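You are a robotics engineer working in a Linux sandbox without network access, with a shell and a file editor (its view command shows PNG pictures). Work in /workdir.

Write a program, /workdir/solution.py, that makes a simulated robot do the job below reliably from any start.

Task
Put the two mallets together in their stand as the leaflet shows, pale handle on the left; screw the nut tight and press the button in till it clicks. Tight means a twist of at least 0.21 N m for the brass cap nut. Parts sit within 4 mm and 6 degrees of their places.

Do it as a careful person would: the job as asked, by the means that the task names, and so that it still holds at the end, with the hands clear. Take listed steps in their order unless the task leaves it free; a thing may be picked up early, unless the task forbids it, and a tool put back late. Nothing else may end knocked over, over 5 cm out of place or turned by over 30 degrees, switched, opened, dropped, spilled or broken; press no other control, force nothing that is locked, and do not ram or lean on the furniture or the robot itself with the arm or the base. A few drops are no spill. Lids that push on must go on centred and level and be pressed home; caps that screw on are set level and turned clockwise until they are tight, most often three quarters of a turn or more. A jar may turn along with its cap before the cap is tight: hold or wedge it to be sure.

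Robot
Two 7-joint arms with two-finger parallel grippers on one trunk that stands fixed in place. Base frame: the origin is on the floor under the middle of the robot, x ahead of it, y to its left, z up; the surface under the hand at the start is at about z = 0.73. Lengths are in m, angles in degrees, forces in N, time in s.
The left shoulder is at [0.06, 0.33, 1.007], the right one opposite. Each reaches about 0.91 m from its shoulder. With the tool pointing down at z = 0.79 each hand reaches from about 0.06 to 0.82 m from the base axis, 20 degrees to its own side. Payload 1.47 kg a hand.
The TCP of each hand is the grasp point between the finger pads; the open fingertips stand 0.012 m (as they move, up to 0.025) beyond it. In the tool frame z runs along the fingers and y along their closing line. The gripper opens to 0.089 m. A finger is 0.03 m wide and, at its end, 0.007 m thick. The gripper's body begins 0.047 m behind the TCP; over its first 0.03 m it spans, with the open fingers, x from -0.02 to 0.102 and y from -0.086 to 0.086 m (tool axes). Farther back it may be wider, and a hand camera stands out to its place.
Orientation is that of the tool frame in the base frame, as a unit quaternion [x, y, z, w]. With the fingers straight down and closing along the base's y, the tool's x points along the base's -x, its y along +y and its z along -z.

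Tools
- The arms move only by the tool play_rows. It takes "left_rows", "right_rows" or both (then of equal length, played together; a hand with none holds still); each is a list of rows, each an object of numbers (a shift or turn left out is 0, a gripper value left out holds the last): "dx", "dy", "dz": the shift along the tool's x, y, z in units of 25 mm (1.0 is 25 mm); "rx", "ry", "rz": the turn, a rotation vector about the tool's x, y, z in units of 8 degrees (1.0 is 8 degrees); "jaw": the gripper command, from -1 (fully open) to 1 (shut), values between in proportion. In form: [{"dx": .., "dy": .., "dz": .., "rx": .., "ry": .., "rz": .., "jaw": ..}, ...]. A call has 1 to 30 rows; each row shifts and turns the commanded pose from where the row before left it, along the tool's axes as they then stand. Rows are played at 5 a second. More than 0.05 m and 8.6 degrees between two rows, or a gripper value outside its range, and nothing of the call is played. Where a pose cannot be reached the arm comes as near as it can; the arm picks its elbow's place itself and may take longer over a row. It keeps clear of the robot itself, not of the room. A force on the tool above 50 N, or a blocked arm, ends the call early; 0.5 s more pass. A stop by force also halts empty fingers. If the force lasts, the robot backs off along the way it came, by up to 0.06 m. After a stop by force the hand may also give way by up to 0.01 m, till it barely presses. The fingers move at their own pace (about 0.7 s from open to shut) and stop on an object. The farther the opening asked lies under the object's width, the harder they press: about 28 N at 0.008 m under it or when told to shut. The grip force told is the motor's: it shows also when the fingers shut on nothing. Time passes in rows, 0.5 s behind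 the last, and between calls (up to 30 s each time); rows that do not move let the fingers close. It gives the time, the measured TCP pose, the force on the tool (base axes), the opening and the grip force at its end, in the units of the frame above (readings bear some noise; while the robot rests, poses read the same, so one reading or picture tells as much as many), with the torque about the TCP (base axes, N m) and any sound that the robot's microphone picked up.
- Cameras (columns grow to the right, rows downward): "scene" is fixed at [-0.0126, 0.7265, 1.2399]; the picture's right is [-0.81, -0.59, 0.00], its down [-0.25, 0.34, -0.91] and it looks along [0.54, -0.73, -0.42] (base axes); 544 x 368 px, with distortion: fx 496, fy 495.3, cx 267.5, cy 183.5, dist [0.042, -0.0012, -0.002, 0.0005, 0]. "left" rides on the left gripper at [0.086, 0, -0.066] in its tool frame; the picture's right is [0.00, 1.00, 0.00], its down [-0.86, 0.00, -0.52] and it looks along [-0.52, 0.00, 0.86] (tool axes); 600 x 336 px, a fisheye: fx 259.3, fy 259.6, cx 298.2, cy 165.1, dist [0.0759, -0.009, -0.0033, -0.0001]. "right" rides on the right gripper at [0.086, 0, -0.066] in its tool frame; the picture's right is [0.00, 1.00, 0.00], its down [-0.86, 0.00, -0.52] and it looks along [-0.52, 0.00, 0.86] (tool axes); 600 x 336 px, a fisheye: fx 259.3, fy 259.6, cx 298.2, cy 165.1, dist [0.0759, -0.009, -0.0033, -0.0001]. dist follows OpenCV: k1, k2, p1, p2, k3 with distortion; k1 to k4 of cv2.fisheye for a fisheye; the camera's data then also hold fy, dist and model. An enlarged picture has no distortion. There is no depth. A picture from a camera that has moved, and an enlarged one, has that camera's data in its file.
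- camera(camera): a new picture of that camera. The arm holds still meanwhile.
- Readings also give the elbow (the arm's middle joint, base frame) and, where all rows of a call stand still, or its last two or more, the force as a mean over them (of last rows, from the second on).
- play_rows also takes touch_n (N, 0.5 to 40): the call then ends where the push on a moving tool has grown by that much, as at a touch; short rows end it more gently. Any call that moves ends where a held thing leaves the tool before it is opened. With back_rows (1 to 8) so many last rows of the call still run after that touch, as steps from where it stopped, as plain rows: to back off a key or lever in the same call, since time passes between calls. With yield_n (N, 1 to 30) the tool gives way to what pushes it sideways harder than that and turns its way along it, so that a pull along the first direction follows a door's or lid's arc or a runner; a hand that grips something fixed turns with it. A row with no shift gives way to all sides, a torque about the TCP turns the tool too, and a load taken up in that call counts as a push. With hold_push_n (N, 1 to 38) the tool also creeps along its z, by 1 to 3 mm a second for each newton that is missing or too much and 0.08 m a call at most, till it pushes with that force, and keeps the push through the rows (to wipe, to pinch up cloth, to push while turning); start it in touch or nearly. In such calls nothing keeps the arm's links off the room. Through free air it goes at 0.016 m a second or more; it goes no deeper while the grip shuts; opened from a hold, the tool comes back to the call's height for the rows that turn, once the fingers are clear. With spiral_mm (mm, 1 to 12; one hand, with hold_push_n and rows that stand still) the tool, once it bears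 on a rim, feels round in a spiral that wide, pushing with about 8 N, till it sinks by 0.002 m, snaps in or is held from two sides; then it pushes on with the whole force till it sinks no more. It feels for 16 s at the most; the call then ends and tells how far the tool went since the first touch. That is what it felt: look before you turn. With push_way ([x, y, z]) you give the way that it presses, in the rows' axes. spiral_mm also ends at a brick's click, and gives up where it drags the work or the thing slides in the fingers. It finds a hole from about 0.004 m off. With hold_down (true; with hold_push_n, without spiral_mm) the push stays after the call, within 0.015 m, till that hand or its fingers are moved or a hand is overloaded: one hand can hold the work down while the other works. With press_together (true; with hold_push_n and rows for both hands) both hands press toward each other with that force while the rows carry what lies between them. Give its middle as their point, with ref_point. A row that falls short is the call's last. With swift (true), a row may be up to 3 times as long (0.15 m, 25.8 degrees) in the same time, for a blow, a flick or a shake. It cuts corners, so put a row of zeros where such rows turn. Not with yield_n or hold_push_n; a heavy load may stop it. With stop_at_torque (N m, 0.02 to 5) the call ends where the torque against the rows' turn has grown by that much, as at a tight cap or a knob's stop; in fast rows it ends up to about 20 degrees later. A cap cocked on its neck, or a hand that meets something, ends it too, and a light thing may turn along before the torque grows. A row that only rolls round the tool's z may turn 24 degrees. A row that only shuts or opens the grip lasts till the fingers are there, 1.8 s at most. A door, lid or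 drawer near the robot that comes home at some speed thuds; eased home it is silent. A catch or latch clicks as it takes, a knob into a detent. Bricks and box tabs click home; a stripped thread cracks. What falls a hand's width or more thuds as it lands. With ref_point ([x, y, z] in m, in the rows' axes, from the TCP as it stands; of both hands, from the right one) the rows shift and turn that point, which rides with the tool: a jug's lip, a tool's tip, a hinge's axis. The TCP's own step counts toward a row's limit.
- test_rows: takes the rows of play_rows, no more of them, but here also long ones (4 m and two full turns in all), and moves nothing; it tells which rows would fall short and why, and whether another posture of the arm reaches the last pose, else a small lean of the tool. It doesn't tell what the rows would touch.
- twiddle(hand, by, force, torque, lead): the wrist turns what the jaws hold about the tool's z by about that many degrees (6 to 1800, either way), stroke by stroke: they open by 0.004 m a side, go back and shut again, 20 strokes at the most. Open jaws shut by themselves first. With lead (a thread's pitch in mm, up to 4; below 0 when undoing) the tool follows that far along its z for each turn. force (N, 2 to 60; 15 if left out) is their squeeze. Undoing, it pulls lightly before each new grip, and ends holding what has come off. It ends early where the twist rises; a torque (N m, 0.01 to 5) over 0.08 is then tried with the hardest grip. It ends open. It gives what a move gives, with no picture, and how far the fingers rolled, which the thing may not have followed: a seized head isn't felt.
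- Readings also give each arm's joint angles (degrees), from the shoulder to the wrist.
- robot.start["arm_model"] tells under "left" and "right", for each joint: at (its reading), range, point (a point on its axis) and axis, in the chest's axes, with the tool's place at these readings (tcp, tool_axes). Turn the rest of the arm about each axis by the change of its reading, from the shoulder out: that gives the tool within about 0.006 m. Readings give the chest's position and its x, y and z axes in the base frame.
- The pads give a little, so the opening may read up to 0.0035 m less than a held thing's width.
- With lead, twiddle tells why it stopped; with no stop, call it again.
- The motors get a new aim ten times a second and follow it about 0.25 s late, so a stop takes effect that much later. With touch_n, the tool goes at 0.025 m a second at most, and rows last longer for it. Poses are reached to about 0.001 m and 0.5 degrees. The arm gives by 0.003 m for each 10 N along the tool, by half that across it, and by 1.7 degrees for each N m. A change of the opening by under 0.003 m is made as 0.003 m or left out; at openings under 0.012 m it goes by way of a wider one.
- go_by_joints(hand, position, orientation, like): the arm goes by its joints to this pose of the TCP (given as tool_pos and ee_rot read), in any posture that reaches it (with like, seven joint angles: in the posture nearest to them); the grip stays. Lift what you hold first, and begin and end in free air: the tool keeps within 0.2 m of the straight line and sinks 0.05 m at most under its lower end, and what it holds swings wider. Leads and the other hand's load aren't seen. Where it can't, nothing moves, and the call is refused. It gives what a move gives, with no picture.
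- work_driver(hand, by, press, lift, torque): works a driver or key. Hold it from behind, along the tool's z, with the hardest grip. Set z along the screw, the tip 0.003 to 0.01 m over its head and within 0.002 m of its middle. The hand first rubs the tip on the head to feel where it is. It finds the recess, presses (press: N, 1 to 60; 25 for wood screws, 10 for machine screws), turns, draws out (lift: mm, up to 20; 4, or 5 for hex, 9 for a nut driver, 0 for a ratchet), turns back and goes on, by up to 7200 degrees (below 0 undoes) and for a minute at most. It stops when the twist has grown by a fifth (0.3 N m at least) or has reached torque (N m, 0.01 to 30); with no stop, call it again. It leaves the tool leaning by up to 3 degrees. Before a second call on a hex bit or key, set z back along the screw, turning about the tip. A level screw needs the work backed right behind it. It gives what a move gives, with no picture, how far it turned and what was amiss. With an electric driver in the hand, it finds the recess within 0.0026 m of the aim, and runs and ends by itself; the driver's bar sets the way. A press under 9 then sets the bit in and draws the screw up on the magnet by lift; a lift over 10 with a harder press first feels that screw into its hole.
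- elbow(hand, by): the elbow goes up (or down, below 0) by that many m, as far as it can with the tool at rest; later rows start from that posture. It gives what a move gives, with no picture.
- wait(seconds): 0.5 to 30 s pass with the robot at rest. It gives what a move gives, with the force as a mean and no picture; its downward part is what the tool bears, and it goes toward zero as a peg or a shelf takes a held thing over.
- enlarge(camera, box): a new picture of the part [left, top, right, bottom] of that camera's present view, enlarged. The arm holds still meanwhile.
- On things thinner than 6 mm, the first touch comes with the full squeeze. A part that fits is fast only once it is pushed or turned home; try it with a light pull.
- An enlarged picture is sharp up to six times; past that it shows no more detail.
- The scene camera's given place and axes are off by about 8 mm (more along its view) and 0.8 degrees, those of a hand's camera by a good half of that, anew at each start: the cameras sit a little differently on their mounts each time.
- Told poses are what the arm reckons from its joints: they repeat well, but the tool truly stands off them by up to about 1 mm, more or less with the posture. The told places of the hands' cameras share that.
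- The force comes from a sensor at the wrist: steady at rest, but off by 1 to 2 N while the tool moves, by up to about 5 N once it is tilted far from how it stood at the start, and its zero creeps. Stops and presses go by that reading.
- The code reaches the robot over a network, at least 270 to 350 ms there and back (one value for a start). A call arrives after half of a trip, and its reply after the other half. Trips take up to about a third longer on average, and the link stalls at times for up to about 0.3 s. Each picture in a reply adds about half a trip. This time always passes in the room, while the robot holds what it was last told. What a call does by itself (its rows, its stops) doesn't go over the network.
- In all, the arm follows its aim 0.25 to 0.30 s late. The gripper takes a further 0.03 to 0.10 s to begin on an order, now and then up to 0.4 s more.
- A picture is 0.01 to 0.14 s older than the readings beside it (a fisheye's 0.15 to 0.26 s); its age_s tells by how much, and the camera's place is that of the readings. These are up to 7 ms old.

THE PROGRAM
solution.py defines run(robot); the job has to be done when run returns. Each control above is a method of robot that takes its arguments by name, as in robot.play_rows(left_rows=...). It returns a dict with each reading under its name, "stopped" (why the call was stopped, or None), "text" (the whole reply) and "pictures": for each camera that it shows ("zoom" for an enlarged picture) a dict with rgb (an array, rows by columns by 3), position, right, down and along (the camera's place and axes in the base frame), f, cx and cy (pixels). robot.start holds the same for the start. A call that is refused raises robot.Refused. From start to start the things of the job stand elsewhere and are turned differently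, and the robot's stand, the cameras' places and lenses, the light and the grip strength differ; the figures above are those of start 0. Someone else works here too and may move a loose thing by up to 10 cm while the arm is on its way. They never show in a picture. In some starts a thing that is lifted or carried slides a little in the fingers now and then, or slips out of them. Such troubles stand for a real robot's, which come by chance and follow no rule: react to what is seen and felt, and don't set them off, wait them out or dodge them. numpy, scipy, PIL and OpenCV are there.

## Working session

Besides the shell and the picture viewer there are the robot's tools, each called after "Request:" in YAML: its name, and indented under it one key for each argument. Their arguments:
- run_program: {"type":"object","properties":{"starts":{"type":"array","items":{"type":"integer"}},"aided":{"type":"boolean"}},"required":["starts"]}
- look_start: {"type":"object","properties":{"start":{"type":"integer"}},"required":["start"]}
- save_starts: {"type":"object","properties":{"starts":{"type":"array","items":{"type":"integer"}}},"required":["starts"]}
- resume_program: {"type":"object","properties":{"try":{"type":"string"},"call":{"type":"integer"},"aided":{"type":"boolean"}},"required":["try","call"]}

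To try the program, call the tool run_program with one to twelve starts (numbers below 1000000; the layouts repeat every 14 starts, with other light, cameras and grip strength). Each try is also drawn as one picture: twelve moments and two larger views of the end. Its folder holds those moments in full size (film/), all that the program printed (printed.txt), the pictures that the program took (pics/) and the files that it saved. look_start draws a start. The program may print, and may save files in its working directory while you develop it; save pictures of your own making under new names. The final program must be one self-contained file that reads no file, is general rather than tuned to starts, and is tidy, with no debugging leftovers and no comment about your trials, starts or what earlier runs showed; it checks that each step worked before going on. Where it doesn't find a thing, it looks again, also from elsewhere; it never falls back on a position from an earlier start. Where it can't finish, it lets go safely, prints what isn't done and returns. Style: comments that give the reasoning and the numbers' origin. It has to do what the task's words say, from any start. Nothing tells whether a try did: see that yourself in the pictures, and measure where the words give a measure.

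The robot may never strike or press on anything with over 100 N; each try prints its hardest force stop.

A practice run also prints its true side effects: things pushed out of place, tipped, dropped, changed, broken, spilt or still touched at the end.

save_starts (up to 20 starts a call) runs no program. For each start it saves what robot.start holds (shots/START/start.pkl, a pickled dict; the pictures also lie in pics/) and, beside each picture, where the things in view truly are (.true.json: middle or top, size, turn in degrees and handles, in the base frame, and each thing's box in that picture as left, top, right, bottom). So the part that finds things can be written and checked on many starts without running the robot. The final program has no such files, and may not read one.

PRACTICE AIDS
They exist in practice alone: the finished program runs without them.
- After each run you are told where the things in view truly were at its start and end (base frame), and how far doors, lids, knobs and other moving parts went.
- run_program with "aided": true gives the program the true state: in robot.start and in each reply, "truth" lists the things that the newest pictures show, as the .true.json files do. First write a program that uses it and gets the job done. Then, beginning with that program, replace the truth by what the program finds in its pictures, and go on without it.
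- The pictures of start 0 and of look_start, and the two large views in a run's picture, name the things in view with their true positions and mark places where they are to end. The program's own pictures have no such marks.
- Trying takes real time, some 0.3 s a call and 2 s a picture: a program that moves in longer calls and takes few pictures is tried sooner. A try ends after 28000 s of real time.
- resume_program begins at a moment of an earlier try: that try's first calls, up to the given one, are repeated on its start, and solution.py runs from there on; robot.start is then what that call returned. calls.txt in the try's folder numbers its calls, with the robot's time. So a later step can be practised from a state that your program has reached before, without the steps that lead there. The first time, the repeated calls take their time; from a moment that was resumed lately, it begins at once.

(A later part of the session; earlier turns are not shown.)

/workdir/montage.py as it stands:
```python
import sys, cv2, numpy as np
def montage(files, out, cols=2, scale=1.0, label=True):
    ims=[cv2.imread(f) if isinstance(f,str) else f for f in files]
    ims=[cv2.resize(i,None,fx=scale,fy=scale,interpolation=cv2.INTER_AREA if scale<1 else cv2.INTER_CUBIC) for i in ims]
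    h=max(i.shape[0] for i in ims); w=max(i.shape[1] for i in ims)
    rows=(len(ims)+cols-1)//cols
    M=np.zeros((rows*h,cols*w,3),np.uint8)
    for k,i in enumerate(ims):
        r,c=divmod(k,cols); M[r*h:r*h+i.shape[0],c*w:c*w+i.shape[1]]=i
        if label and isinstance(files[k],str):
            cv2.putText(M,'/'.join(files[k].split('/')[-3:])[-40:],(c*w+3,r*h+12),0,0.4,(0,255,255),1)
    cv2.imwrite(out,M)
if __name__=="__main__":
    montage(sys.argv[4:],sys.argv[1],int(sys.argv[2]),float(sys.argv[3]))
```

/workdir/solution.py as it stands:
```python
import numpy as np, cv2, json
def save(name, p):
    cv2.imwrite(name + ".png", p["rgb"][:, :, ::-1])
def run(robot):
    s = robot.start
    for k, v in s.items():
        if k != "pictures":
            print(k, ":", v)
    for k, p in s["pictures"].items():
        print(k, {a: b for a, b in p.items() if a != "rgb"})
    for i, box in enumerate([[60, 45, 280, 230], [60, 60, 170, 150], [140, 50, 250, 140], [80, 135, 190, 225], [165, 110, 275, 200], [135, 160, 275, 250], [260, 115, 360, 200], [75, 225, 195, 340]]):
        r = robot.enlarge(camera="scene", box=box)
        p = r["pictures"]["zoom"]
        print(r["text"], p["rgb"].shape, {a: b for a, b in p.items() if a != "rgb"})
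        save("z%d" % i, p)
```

View /workdir/m.png

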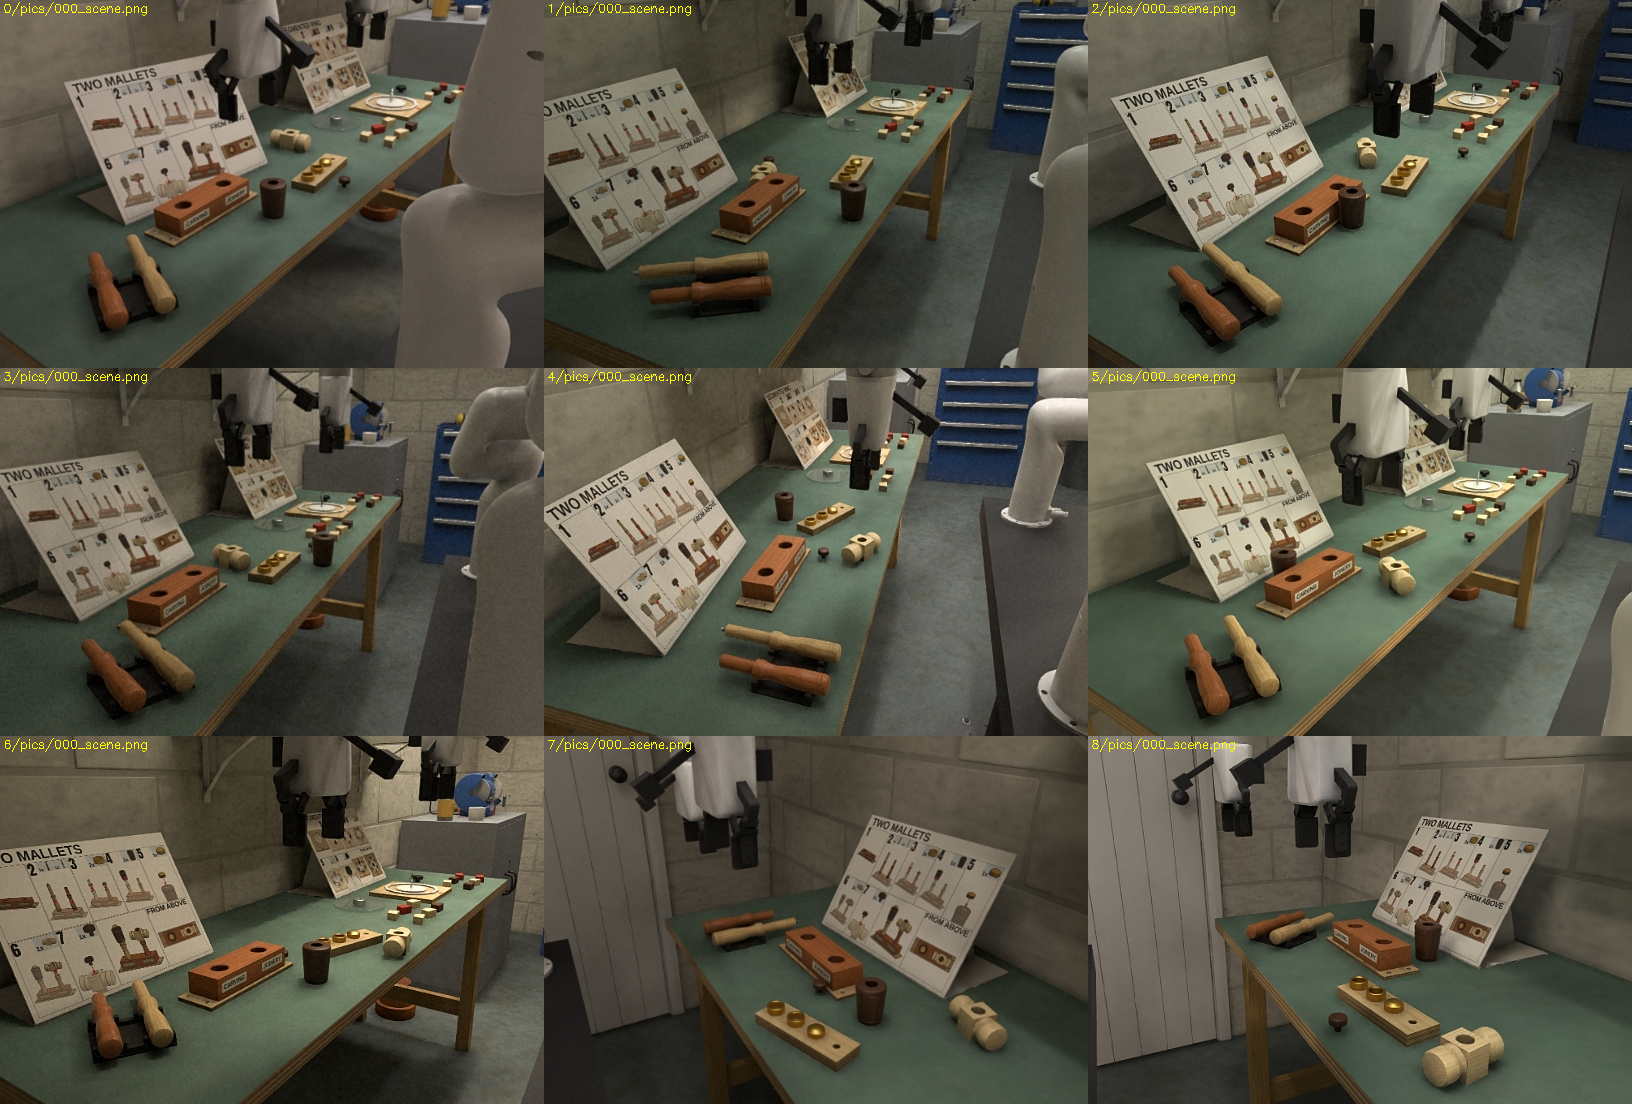

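View /workdir/m2.png

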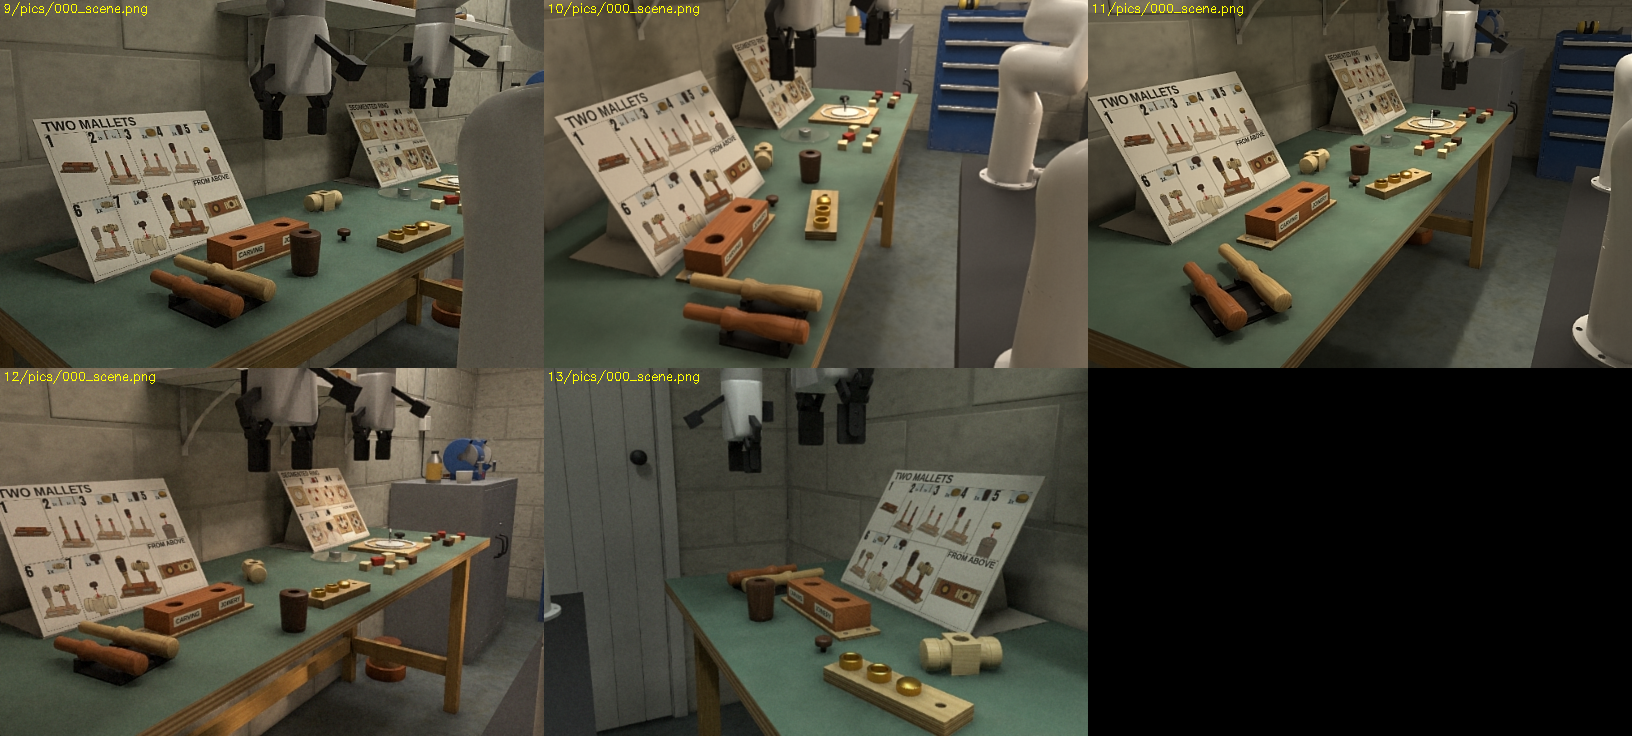

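```bash
cd /workdir; python3 montage.py m.png 3 0.9 shots/{1,2,5,6,8,12}/pics/000_right.png shots/{1,2,5,6,8,12}/pics/000_left.png; ls runs/002_start0/film
```

```text
00_0s.png
01_0s.png
02_0s.png
03_0s.png
04_0s.png
05_0s.png
06_4s.png
07_4s.png
08_4s.png
09_4s.png
10_4s.png
11_4s.png
```

View /workdir/m.png

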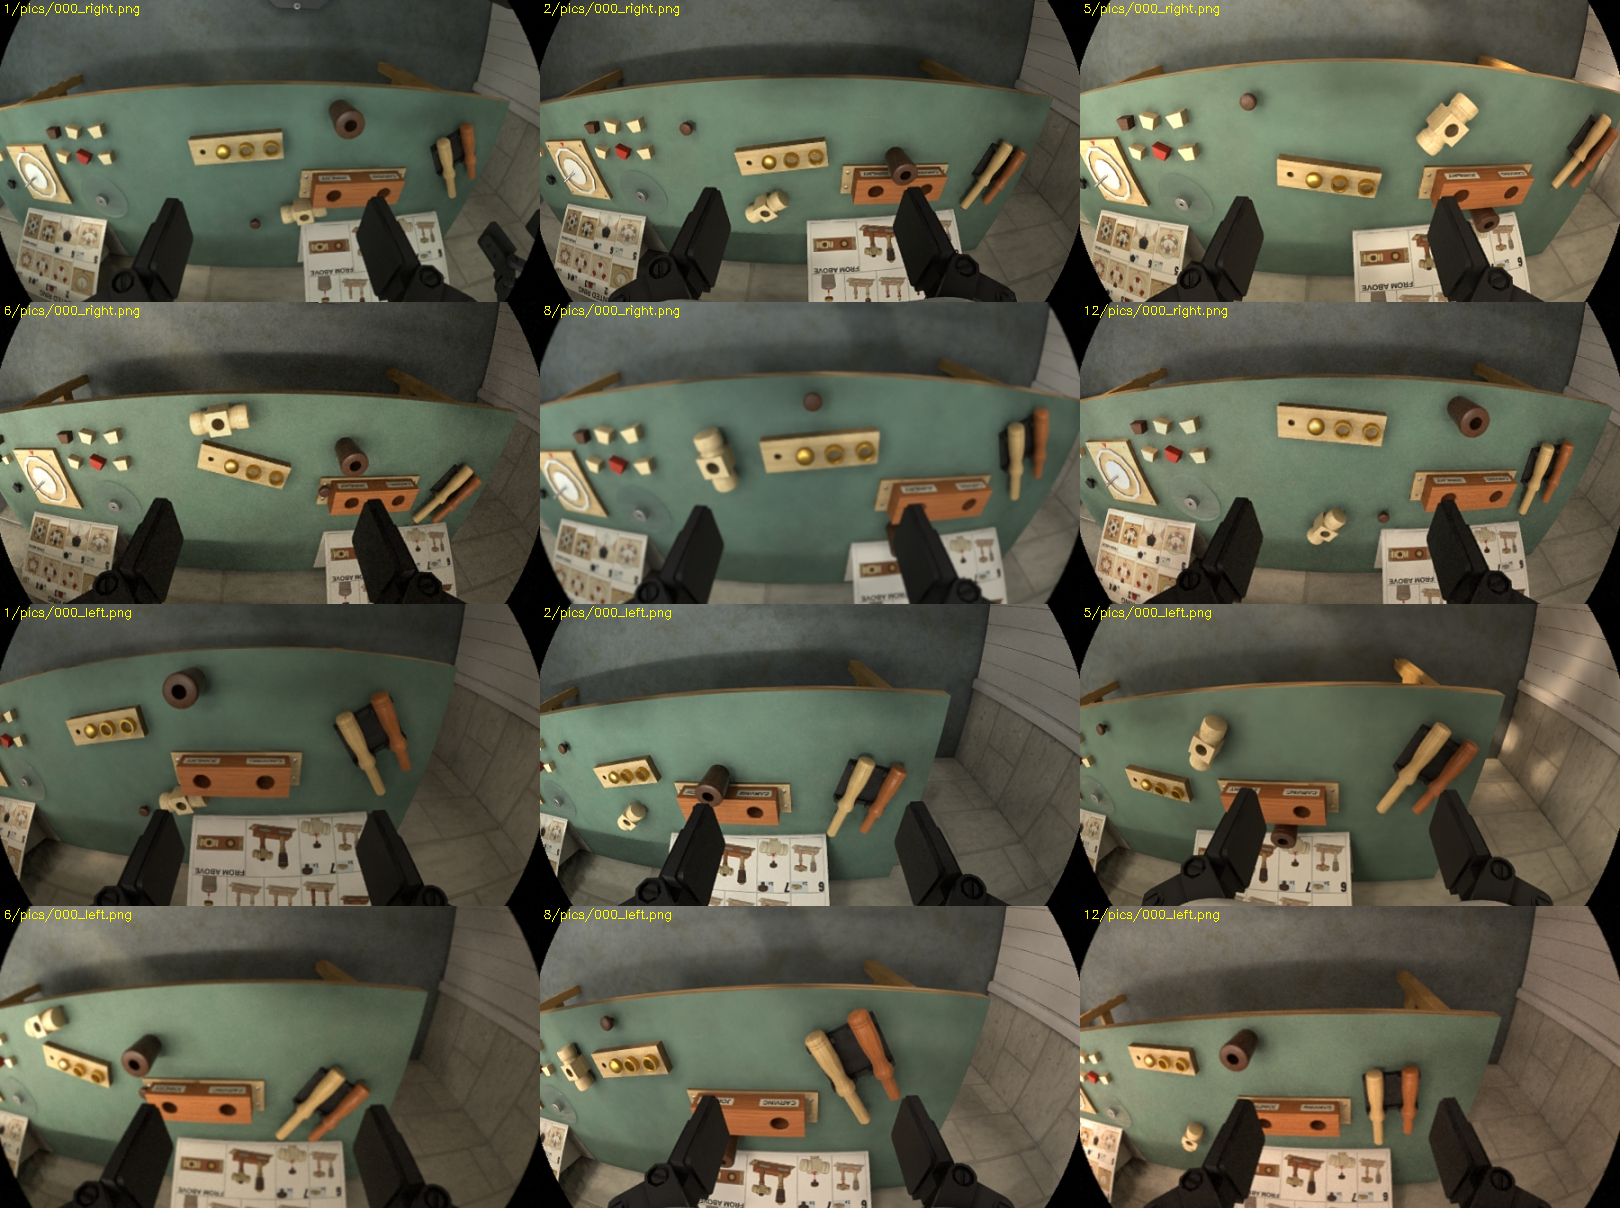

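View /workdir/runs/002_start0/film.png

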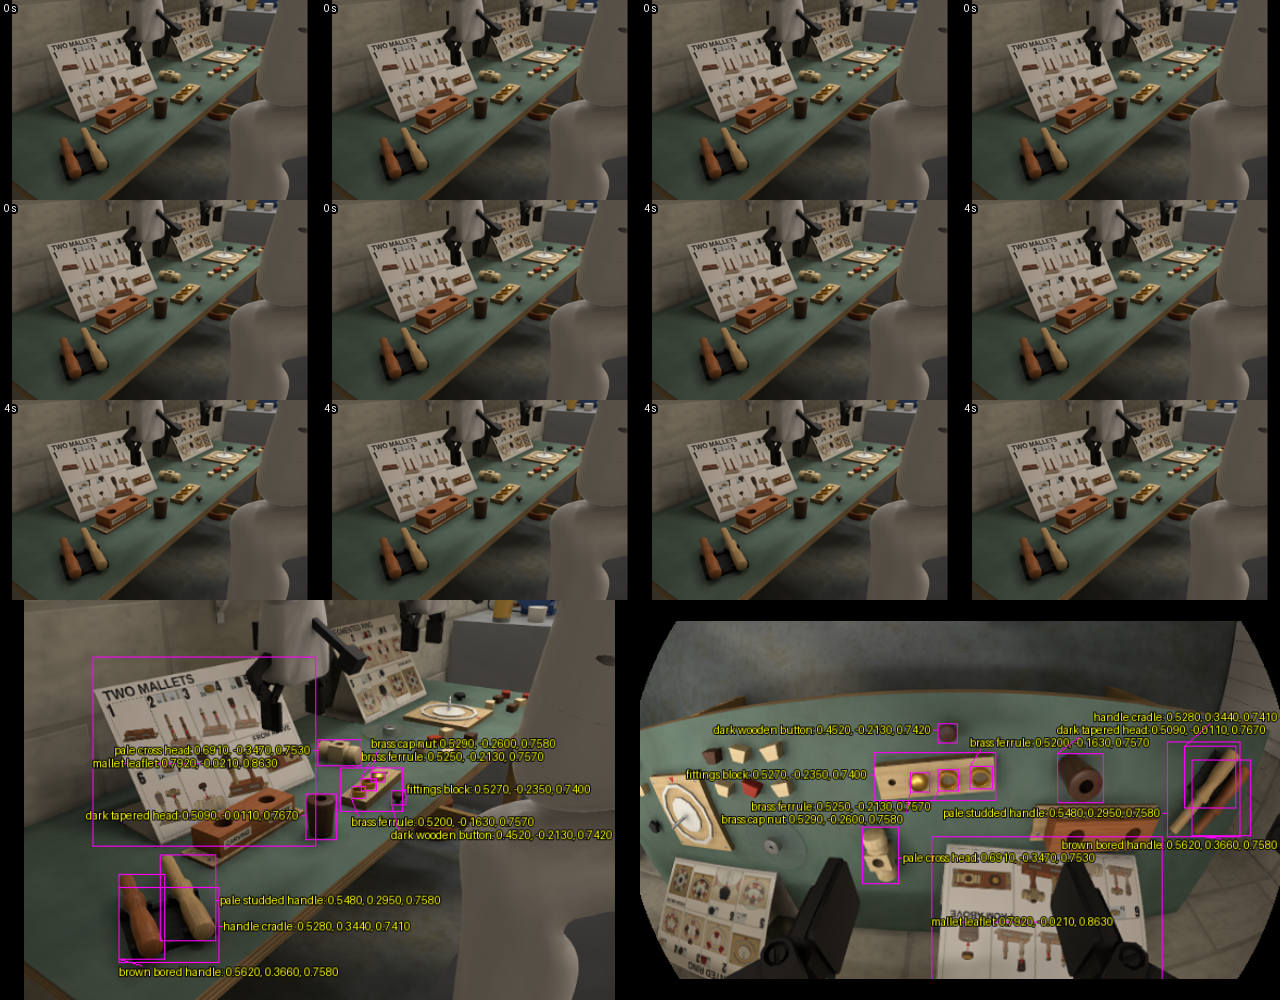

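```bash
mkdir -p /workdir/dev; cd /workdir/dev; cat > xlib.py <<'EOF'
import numpy as np, cv2, json, pickle
from scipy.spatial.transform import Rotation as Rot
np.set_printoptions(precision=4, suppress=True, linewidth=160)
def unit(v):
    v=np.asarray(v,float); return v/np.linalg.norm(v)
def rv(v): return Rot.from_rotvec(v).as_matrix()
def Rz(d): return rv([0,0,np.radians(d)])
def Ry(d): return rv([0,np.radians(d),0])
def Rx(d): return rv([np.radians(d),0,0])
DOWN=np.diag([-1.,1,-1])
def tool(yaw=0,pitch=0,roll=0):
    return Rz(yaw)@Ry(-pitch)@DOWN@Rz(roll)
CAMP=np.array([0.086,0,-0.066]); CAMZ=unit([-0.518,0,0.855])
def jaw_for(gap): return float(np.clip(1-2*gap/0.089,-1,1))
class X:
    def __init__(s,robot):
        s.r=robot; s.last=robot.start; s.n=0; s.log=[]
    def pose(s,h):
        return np.array(s.last[h+'_tool_pos']), Rot.from_quat(s.last[h+'_ee_rot']).as_matrix()
    def call(s,name,**k):
        r=getattr(s.r,name)(**k); s.n+=1
        if 'left_tool_pos' in r: s.last=r
        s.rep=r
        return r
    def rows(s,p0,R0,p1,R1,step=0.04,ang=8,n=None):
        w=Rot.from_matrix(R0.T@R1).as_rotvec()
        n=n or max(1,int(np.ceil(max(np.linalg.norm(p1-p0)/step,np.degrees(np.linalg.norm(w))/ang))))
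        out=[]
        for i in range(n):
            d=(R0@rv(w*i/n)).T@(p1-p0)/n/0.025; a=np.degrees(w)/n/8
            out.append(dict(dx=float(d[0]),dy=float(d[1]),dz=float(d[2]),rx=float(a[0]),ry=float(a[1]),rz=float(a[2])))
        return out
    def move(s,h,p,R=None,step=0.04,ang=8,gap=None,say=True,**k):
        p0,R0=s.pose(h); R=R0 if R is None else R; p=np.array(p,float)
        rows=s.rows(p0,R0,p,R,step,ang)
        if gap is not None: rows[0]['jaw']=jaw_for(gap)
        for i in range(0,len(rows),30):
            r=s.call('play_rows',**{h+'_rows':rows[i:i+30]},**k)
            if r['stopped']: break
        p1,R1=s.pose(h)
        if say: print(s.n,'move',h,p,'err',(p1-p)*1000,'%.2f'%np.degrees(Rot.from_matrix(R.T@R1).magnitude()),'F',r[h+'_wrist_force'],'M',r[h+'_moment'],'gap',r[h+'_finger_gap'],s.extra(r))
        return r
    def extra(s,r):
        return ' | '.join(l for l in r['text'].split('\n') if not l.startswith(('left_','right_','chest','time_s')))
    def grip(s,h,gap):
        r=s.call('play_rows',**{h+'_rows':[{'jaw':jaw_for(gap)}]})
        print(s.n,'grip',h,gap,'->',r[h+'_finger_gap'],r[h+'_gripper_force'],'F',r[h+'_wrist_force'],s.extra(r)); return r
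    def show(s,h,r=None):
        r=r or s.rep
        print(s.n,h,r[h+'_tool_pos'],r[h+'_ee_rot'],'F',r[h+'_wrist_force'],'M',r[h+'_moment'],'gap',r[h+'_finger_gap'],r[h+'_gripper_force'],s.extra(r))
    def cam(s,c):
        r=s.call('camera',camera=c); s.lastpic=r['pictures'][c]; return r['pictures'][c]
    def zoom(s,c,P,half=60,pic=None):
        pic=pic or (s.r.start['pictures']['scene'] if c=='scene' else s.handcam(c))
        u=project(pic,np.array([P],float))[0]; H,W=pic['rgb'].shape[:2]
        box=[u[0]-half,u[1]-half*H/W,u[0]+half,u[1]+half*H/W]
        box=[int(np.clip(box[0],0,W)),int(np.clip(box[1],0,H)),int(np.clip(box[2],0,W)),int(np.clip(box[3],0,H))]
        r=s.call('enlarge',camera=c,box=box); print(s.n,'zoom',c,box); return r['pictures']['zoom']
    def handcam(s,h):
        c=dict(s.r.start['pictures'].get(h) or s.cam(h)); p,R=s.pose(h)
        c.update(position=p+R@CAMP,right=R[:,1],along=R@CAMZ,down=np.cross(R@CAMZ,R[:,1])); return c
    def truth(s,name,r=None):
        return [t for t in (r or s.rep)['truth'] if name in t['name']]
    def look_from(s,h,P,dist,yaw=0,pitch=0,roll=0,**k):
        R=tool(yaw,pitch,roll); c=np.array(P)-dist*(R@CAMZ); return s.move(h,c-R@CAMP,R,**k)
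def project(c,P):
    Q=(np.asarray(P)-c['position'])@np.array([c['right'],c['down'],c['along']]).T
    f=c['f']; fy=c.get('fy',f)
    if c.get('model')=='fisheye':
        r=np.hypot(Q[...,0],Q[...,1])+1e-12; t=np.arctan2(r,Q[...,2]); k=c['dist']
        d=t*(1+k[0]*t**2+k[1]*t**4+k[2]*t**6+k[3]*t**8); x=Q[...,0]*d/r; y=Q[...,1]*d/r
    else:
        x=Q[...,0]/Q[...,2]; y=Q[...,1]/Q[...,2]
        if 'dist' in c:
            k=c['dist']; r2=x*x+y*y; g=1+k[0]*r2+k[1]*r2**2+k[4]*r2**3
            x,y=x*g+2*k[2]*x*y+k[3]*(r2+2*x*x),y*g+k[2]*(r2+2*y*y)+2*k[3]*x*y
    return np.stack([f*x+c['cx'],fy*y+c['cy']],-1)
def loadpic(path):
    c=json.load(open(path+'.json')); c={k:(np.array(v) if isinstance(v,list) else v) for k,v in c.items()}
    c['rgb']=cv2.imread(path+'.png')[:,:,::-1]; return c
def plane_view(c,o,u,v,w,h,res):
    a=(np.arange(int(w/res))+.5)*res-w/2; b=(np.arange(int(h/res))+.5)*res-h/2
    P=np.array(o)+a[None,:,None]*np.array(u)+b[:,None,None]*np.array(v)
    m=project(c,P).astype(np.float32)
    return cv2.remap(np.ascontiguousarray(c['rgb']),m[...,0],m[...,1],cv2.INTER_CUBIC)
EOF
cat > e1.py <<'EOF'
def run(robot):
    x=X(robot); T={t['name']:t for t in robot.start['truth']}
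    c=np.array([0.555,0.33,0.758])
    x.look_from('left',c,0.26,yaw=-26,pitch=-25)
    print(x.rep['text'], x.rep['pictures'].keys())
    p=x.cam('left'); print(x.rep['text'])
    for n in ['pale studded handle','brown bored handle']:
        d=Rz(-26)@[1,0,0]
        for k in (-0.07,0,0.07): x.zoom('left',np.array(T[n]['centre'])+k*d,80)
    # tenon ends
    x.look_from('left',[0.62,0.05,0.78],0.25,yaw=0,pitch=-20)
    x.cam('left'); x.zoom('left',[0.62,0.05,0.78],150);  x.zoom('left',[0.62,0.11,0.78],50); x.zoom('left',[0.62,-0.02,0.78],50)
    x.look_from('left',[0.509,-0.011,0.805],0.2,yaw=0,pitch=-31)
    x.zoom('left',[0.509,-0.011,0.805],75)
    x.move('left',[0.4,0.3,1.0],tool())
    x.look_from('right',[0.525,-0.213,0.764],0.2,yaw=0,pitch=-31)
    x.cam('right')
    for P in [[0.52,-0.163,0.764],[0.525,-0.213,0.764],[0.529,-0.26,0.764],[0.452,-0.213,0.75]]:
        x.zoom('right',P,50)
    x.look_from('right',[0.691,-0.347,0.776],0.22,yaw=0,pitch=-15)
    x.zoom('right',[0.691,-0.347,0.756],130)
    x.look_from('right',[0.5,-0.2,0.75],0.25,yaw=0,pitch=35)
    x.cam('right')
    for P in [[0.52,-0.163,0.757],[0.529,-0.26,0.758],[0.452,-0.213,0.742],[0.691,-0.347,0.756]]:
        x.zoom('right',P,50)
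    x.zoom('right',[0.509,-0.011,0.767],80)
    x.move('right',[0.5,-0.08,0.98],tool(10,50))
    x.cam('right')
    for dy in (-0.13,0,0.13):
        for z,xx in ((0.92,0.82),(0.8,0.75)): x.zoom('right',[xx,-0.021+dy,z],70)
EOF
cat > /workdir/mk.sh <<'EOF'
#!/bin/bash
cd /workdir/dev; cat "$@" > ../solution.py; python3 -m py_compile ../solution.py
EOF
chmod +x /workdir/mk.sh; /workdir/mk.sh xlib.py e1.py
```

```text
(no output)
```

Request:
run_program:
  starts: [0]
  aided: true

```text
start 0: the program ran to its end; ended at 37 s after 39 calls; force stops 0; side effects: none; picture: runs/003_start0/film.png
truly, at the start (base frame, m): pale studded handle middle [0.548, 0.295, 0.758], turned -116.0 degrees; brass ferrule middle [0.52, -0.163, 0.757], turned -85.0 degrees; dark tapered head middle [0.509, -0.011, 0.767], turned -11.0 degrees; brown bored handle middle [0.562, 0.366, 0.758], turned -116.0 degrees; brass ferrule middle [0.525, -0.213, 0.757], turned -85.0 degrees; pale cross head middle [0.691, -0.347, 0.753], turned -173.0 degrees; brass cap nut middle [0.529, -0.26, 0.758], turned -85.0 degrees; dark wooden button middle [0.452, -0.213, 0.742], turned 68.0 degrees; fittings block middle [0.527, -0.235, 0.74], turned -85.0 degrees; handle cradle middle [0.528, 0.344, 0.741], turned -116.0 degrees; mallet leaflet middle [0.792, -0.021, 0.863], turned -96.0 degrees
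truly, at the end (base frame, m): pale studded handle middle [0.548, 0.295, 0.758], turned -116.0 degrees; brass ferrule middle [0.52, -0.163, 0.757], turned -85.0 degrees; dark tapered head middle [0.509, -0.011, 0.767], turned -11.0 degrees; brown bored handle middle [0.562, 0.366, 0.758], turned -116.0 degrees; brass ferrule middle [0.525, -0.213, 0.757], turned -85.0 degrees; pale cross head middle [0.691, -0.347, 0.753], turned -173.0 degrees; brass cap nut middle [0.529, -0.26, 0.758], turned -85.0 degrees; dark wooden button middle [0.452, -0.213, 0.742], turned 68.0 degrees; fittings block middle [0.527, -0.235, 0.74], turned -85.0 degrees; handle cradle middle [0.528, 0.344, 0.741], turned -116.0 degrees; mallet leaflet middle [0.792, -0.021, 0.863], turned -96.0 degrees
t_keys([])
taken
3 zoom left [184, 60, 344, 149]
4 zoom left [184, 129, 344, 219]
5 zoom left [186, 195, 346, 284]
6 zoom left [254, 41, 414, 131]
7 zoom left [254, 111, 414, 201]
8 zoom left [252, 178, 412, 268]
9 move left [0.6296 0.05   0.9338] err [-14.241   66.4     -3.1973] 6.33 F [-0.2, 0.2, -0.1] M [-0.03, -0.03, 0.01] gap 0.0888 left hand out of reach, approached as far as the arm can: row 6 (row 6: joint 1 at its end (1 is at the shoulder); short by 0.029 m and 3.0 degrees) | left joints allow a turn about the tool's z of: [30.0, -320.0]
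11 zoom left [80, 105, 380, 273]
12 zoom left [241, 155, 341, 211]
13 zoom left [117, 167, 217, 223]
14 move left [ 0.548  -0.011   0.9041] err [ 61.8074 120.3     22.3677] 10.79 F [0.2, -0.3, -0.2] M [0.04, 0.04, -0.02] gap 0.0888 left hand out of reach, approached as far as the arm can: row 1 (row 1: joint 1 at its end (1 is at the shoulder); short by 0.026 m and 2.0 degrees) | left joints allow a turn about the tool's z of: [30.0, -310.0]
15 zoom left [78, 46, 228, 130]
16 move left [0.4 0.3 1. ] err [ 0.1 -0.7  2.3] 0.28 F [0.3, -0.2, -0.2] M [0.01, 0.05, 0.01] gap 0.0888 left joints allow a turn about the tool's z of: [70.0, -350.0]
17 move right [ 0.564  -0.213   0.8631] err [-0.1926  0.4    -0.7323] 0.19 F [-0.3, 0.3, -0.9] M [-0.02, 0.02, 0.05] gap 0.0888 right joints allow a turn about the tool's z of: [330.0, -30.0]
19 zoom right [311, 130, 411, 186]
20 zoom right [247, 137, 347, 193]
21 zoom right [187, 142, 287, 198]
22 zoom right [247, 50, 347, 106]
23 move right [ 0.6956 -0.347   0.9012] err [0.3255 0.4    0.4551] 0.33 F [-0.8, 0.6, -0.6] M [-0.06, -0.08, 0.03] gap 0.0888 right joints allow a turn about the tool's z of: [350.0, 0.0]
24 zoom right [167, 86, 427, 232]
25 move right [ 0.3795 -0.2     0.8461] err [ 0.7535 -0.9    -1.612 ] 0.45 F [0.1, -0.8, 1.5] M [0.07, 0.15, 0.07] gap 0.0888 right joints allow a turn about the tool's z of: [260.0, -90.0]
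27 zoom right [284, 151, 384, 207]
28 zoom right [192, 154, 292, 210]
29 zoom right [232, 104, 332, 160]
30 zoom right [161, 185, 261, 241]
31 zoom right [390, 138, 550, 228]
32 move right [ 0.5  -0.08  0.98] err [ 0.8 -0.3 -0.2] 0.26 F [0.3, -0.7, 1.9] M [0.01, 0.25, 0.07] gap 0.0888 right joints allow a turn about the tool's z of: [260.0, -90.0]
34 zoom right [151, 142, 291, 220]
35 zoom right [151, 55, 291, 133]
36 zoom right [230, 144, 370, 222]
37 zoom right [239, 59, 379, 138]
38 zoom right [302, 145, 442, 223]
39 zoom right [317, 67, 457, 145]
```

```bash
cd /workdir; d=$(ls -d runs/* | tail -1); cat $d/printed.txt; ls $d/pics | grep png | tr '\n' ' '
```

```text
1 move left [0.5747 0.3204 0.9203] err [-0.9079  0.1122 -0.2131] 0.20 F [-0.2, -0.5, 0.2] M [0.06, -0.04, -0.03] gap 0.0888 left joints allow a turn about the tool's z of: [10.0, -360.0]
time_s: 3.8
left_tool_pos: [0.5738, 0.3205, 0.9201]
left_ee_rot: [0.219, 0.951, 0.047, -0.211]
left_wrist_force: [-0.2, -0.5, 0.2]
left_moment: [0.06, -0.04, -0.03]
left_finger_gap: 0.0888
left_gripper_force: 0.0
left_joint angles: [141.1, -78.6, -77.4, 75.3, -74.7, 129.1, -163.9]
left_elbow: [0.3139, 0.4691, 1.076]
right_tool_pos: [0.4177, -0.1977, 1.0718]
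right_ee_rot: [0.0, 1.0, -0.002, 0.001]
right_wrist_force: [-0.2, 0.1, 0.1]
right_moment: [0.0, -0.03, 0.01]
right_finger_gap: 0.0888
right_gripper_force: 0.0
right_joint angles: [80.8, -30.6, -46.3, 117.8, -21.9, 84.9, -139.1]
right_elbow: [0.0789, -0.453, 1.278]
left joints allow a turn about the tool's z of: [10.0, -360.0]
chest position: [0.0, 0.0, 1.007]
chest axes: [[1.0, 0.0, 0.0001], [0.0, 1.0, 0.0001], [-0.0001, -0.0001, 1.0]] dict_keys([])
taken
3 zoom left [184, 60, 344, 149]
4 zoom left [184, 129, 344, 219]
5 zoom left [186, 195, 346, 284]
6 zoom left [254, 41, 414, 131]
7 zoom left [254, 111, 414, 201]
8 zoom left [252, 178, 412, 268]
9 move left [0.6296 0.05   0.9338] err [-14.241   66.4     -3.1973] 6.33 F [-0.2, 0.2, -0.1] M [-0.03, -0.03, 0.01] gap 0.0888 left hand out of reach, approached as far as the arm can: row 6 (row 6: joint 1 at its end (1 is at the shoulder); short by 0.029 m and 3.0 degrees) | left joints allow a turn about the tool's z of: [30.0, -320.0]
11 zoom left [80, 105, 380, 273]
12 zoom left [241, 155, 341, 211]
13 zoom left [117, 167, 217, 223]
14 move left [ 0.548  -0.011   0.9041] err [ 61.8074 120.3     22.3677] 10.79 F [0.2, -0.3, -0.2] M [0.04, 0.04, -0.02] gap 0.0888 left hand out of reach, approached as far as the arm can: row 1 (row 1: joint 1 at its end (1 is at the shoulder); short by 0.026 m and 2.0 degrees) | left joints allow a turn about the tool's z of: [30.0, -310.0]
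15 zoom left [78, 46, 228, 130]
16 move left [0.4 0.3 1. ] err [ 0.1 -0.7  2.3] 0.28 F [0.3, -0.2, -0.2] M [0.01, 0.05, 0.01] gap 0.0888 left joints allow a turn about the tool's z of: [70.0, -350.0]
17 move right [ 0.564  -0.213   0.8631] err [-0.1926  0.4    -0.7323] 0.19 F [-0.3, 0.3, -0.9] M [-0.02, 0.02, 0.05] gap 0.0888 right joints allow a turn about the tool's z of: [330.0, -30.0]
19 zoom right [311, 130, 411, 186]
20 zoom right [247, 137, 347, 193]
21 zoom right [187, 142, 287, 198]
22 zoom right [247, 50, 347, 106]
23 move right [ 0.6956 -0.347   0.9012] err [0.3255 0.4    0.4551] 0.33 F [-0.8, 0.6, -0.6] M [-0.06, -0.08, 0.03] gap 0.0888 right joints allow a turn about the tool's z of: [350.0, 0.0]
24 zoom right [167, 86, 427, 232]
25 move right [ 0.3795 -0.2     0.8461] err [ 0.7535 -0.9    -1.612 ] 0.45 F [0.1, -0.8, 1.5] M [0.07, 0.15, 0.07] gap 0.0888 right joints allow a turn about the tool's z of: [260.0, -90.0]
27 zoom right [284, 151, 384, 207]
28 zoom right [192, 154, 292, 210]
29 zoom right [232, 104, 332, 160]
30 zoom right [161, 185, 261, 241]
31 zoom right [390, 138, 550, 228]
32 move right [ 0.5  -0.08  0.98] err [ 0.8 -0.3 -0.2] 0.26 F [0.3, -0.7, 1.9] M [0.01, 0.25, 0.07] gap 0.0888 right joints allow a turn about the tool's z of: [260.0, -90.0]
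34 zoom right [151, 142, 291, 220]
35 zoom right [151, 55, 291, 133]
36 zoom right [230, 144, 370, 222]
37 zoom right [239, 59, 379, 138]
38 zoom right [302, 145, 442, 223]
39 zoom right [317, 67, 457, 145]
000_left.png 000_right.png 000_scene.png 002_left.png 003_zoom.png 004_zoom.png 006_zoom.png 007_zoom.png 008_zoom.png 009_zoom.png 011_left.png 012_zoom.png 014_zoom.png 015_zoom.png 017_zoom.png 021_right.png 022_zoom.png 023_zoom.png 024_zoom.png 025_zoom.png 028_zoom.png 030_right.png 031_zoom.png 032_zoom.png 033_zoom.png 035_zoom.png 036_zoom.png 038_right.png 039_zoom.png 040_zoom.png 042_zoom.png 043_zoom.png 044_zoom.png 045_zoom.png 
```

```bash
cd /workdir; P=runs/003_start0/pics; python3 montage.py m.png 3 0.9 $P/{003,004,006,007,008,009,012,014,015,017,022,023}_zoom.png;  python3 montage.py m2.png 3 0.9 $P/{024,025,028,031,032,033,035,036,039,040,042,043,044,045}_zoom.png $P/030_right.png
```

```text
(no output)
```

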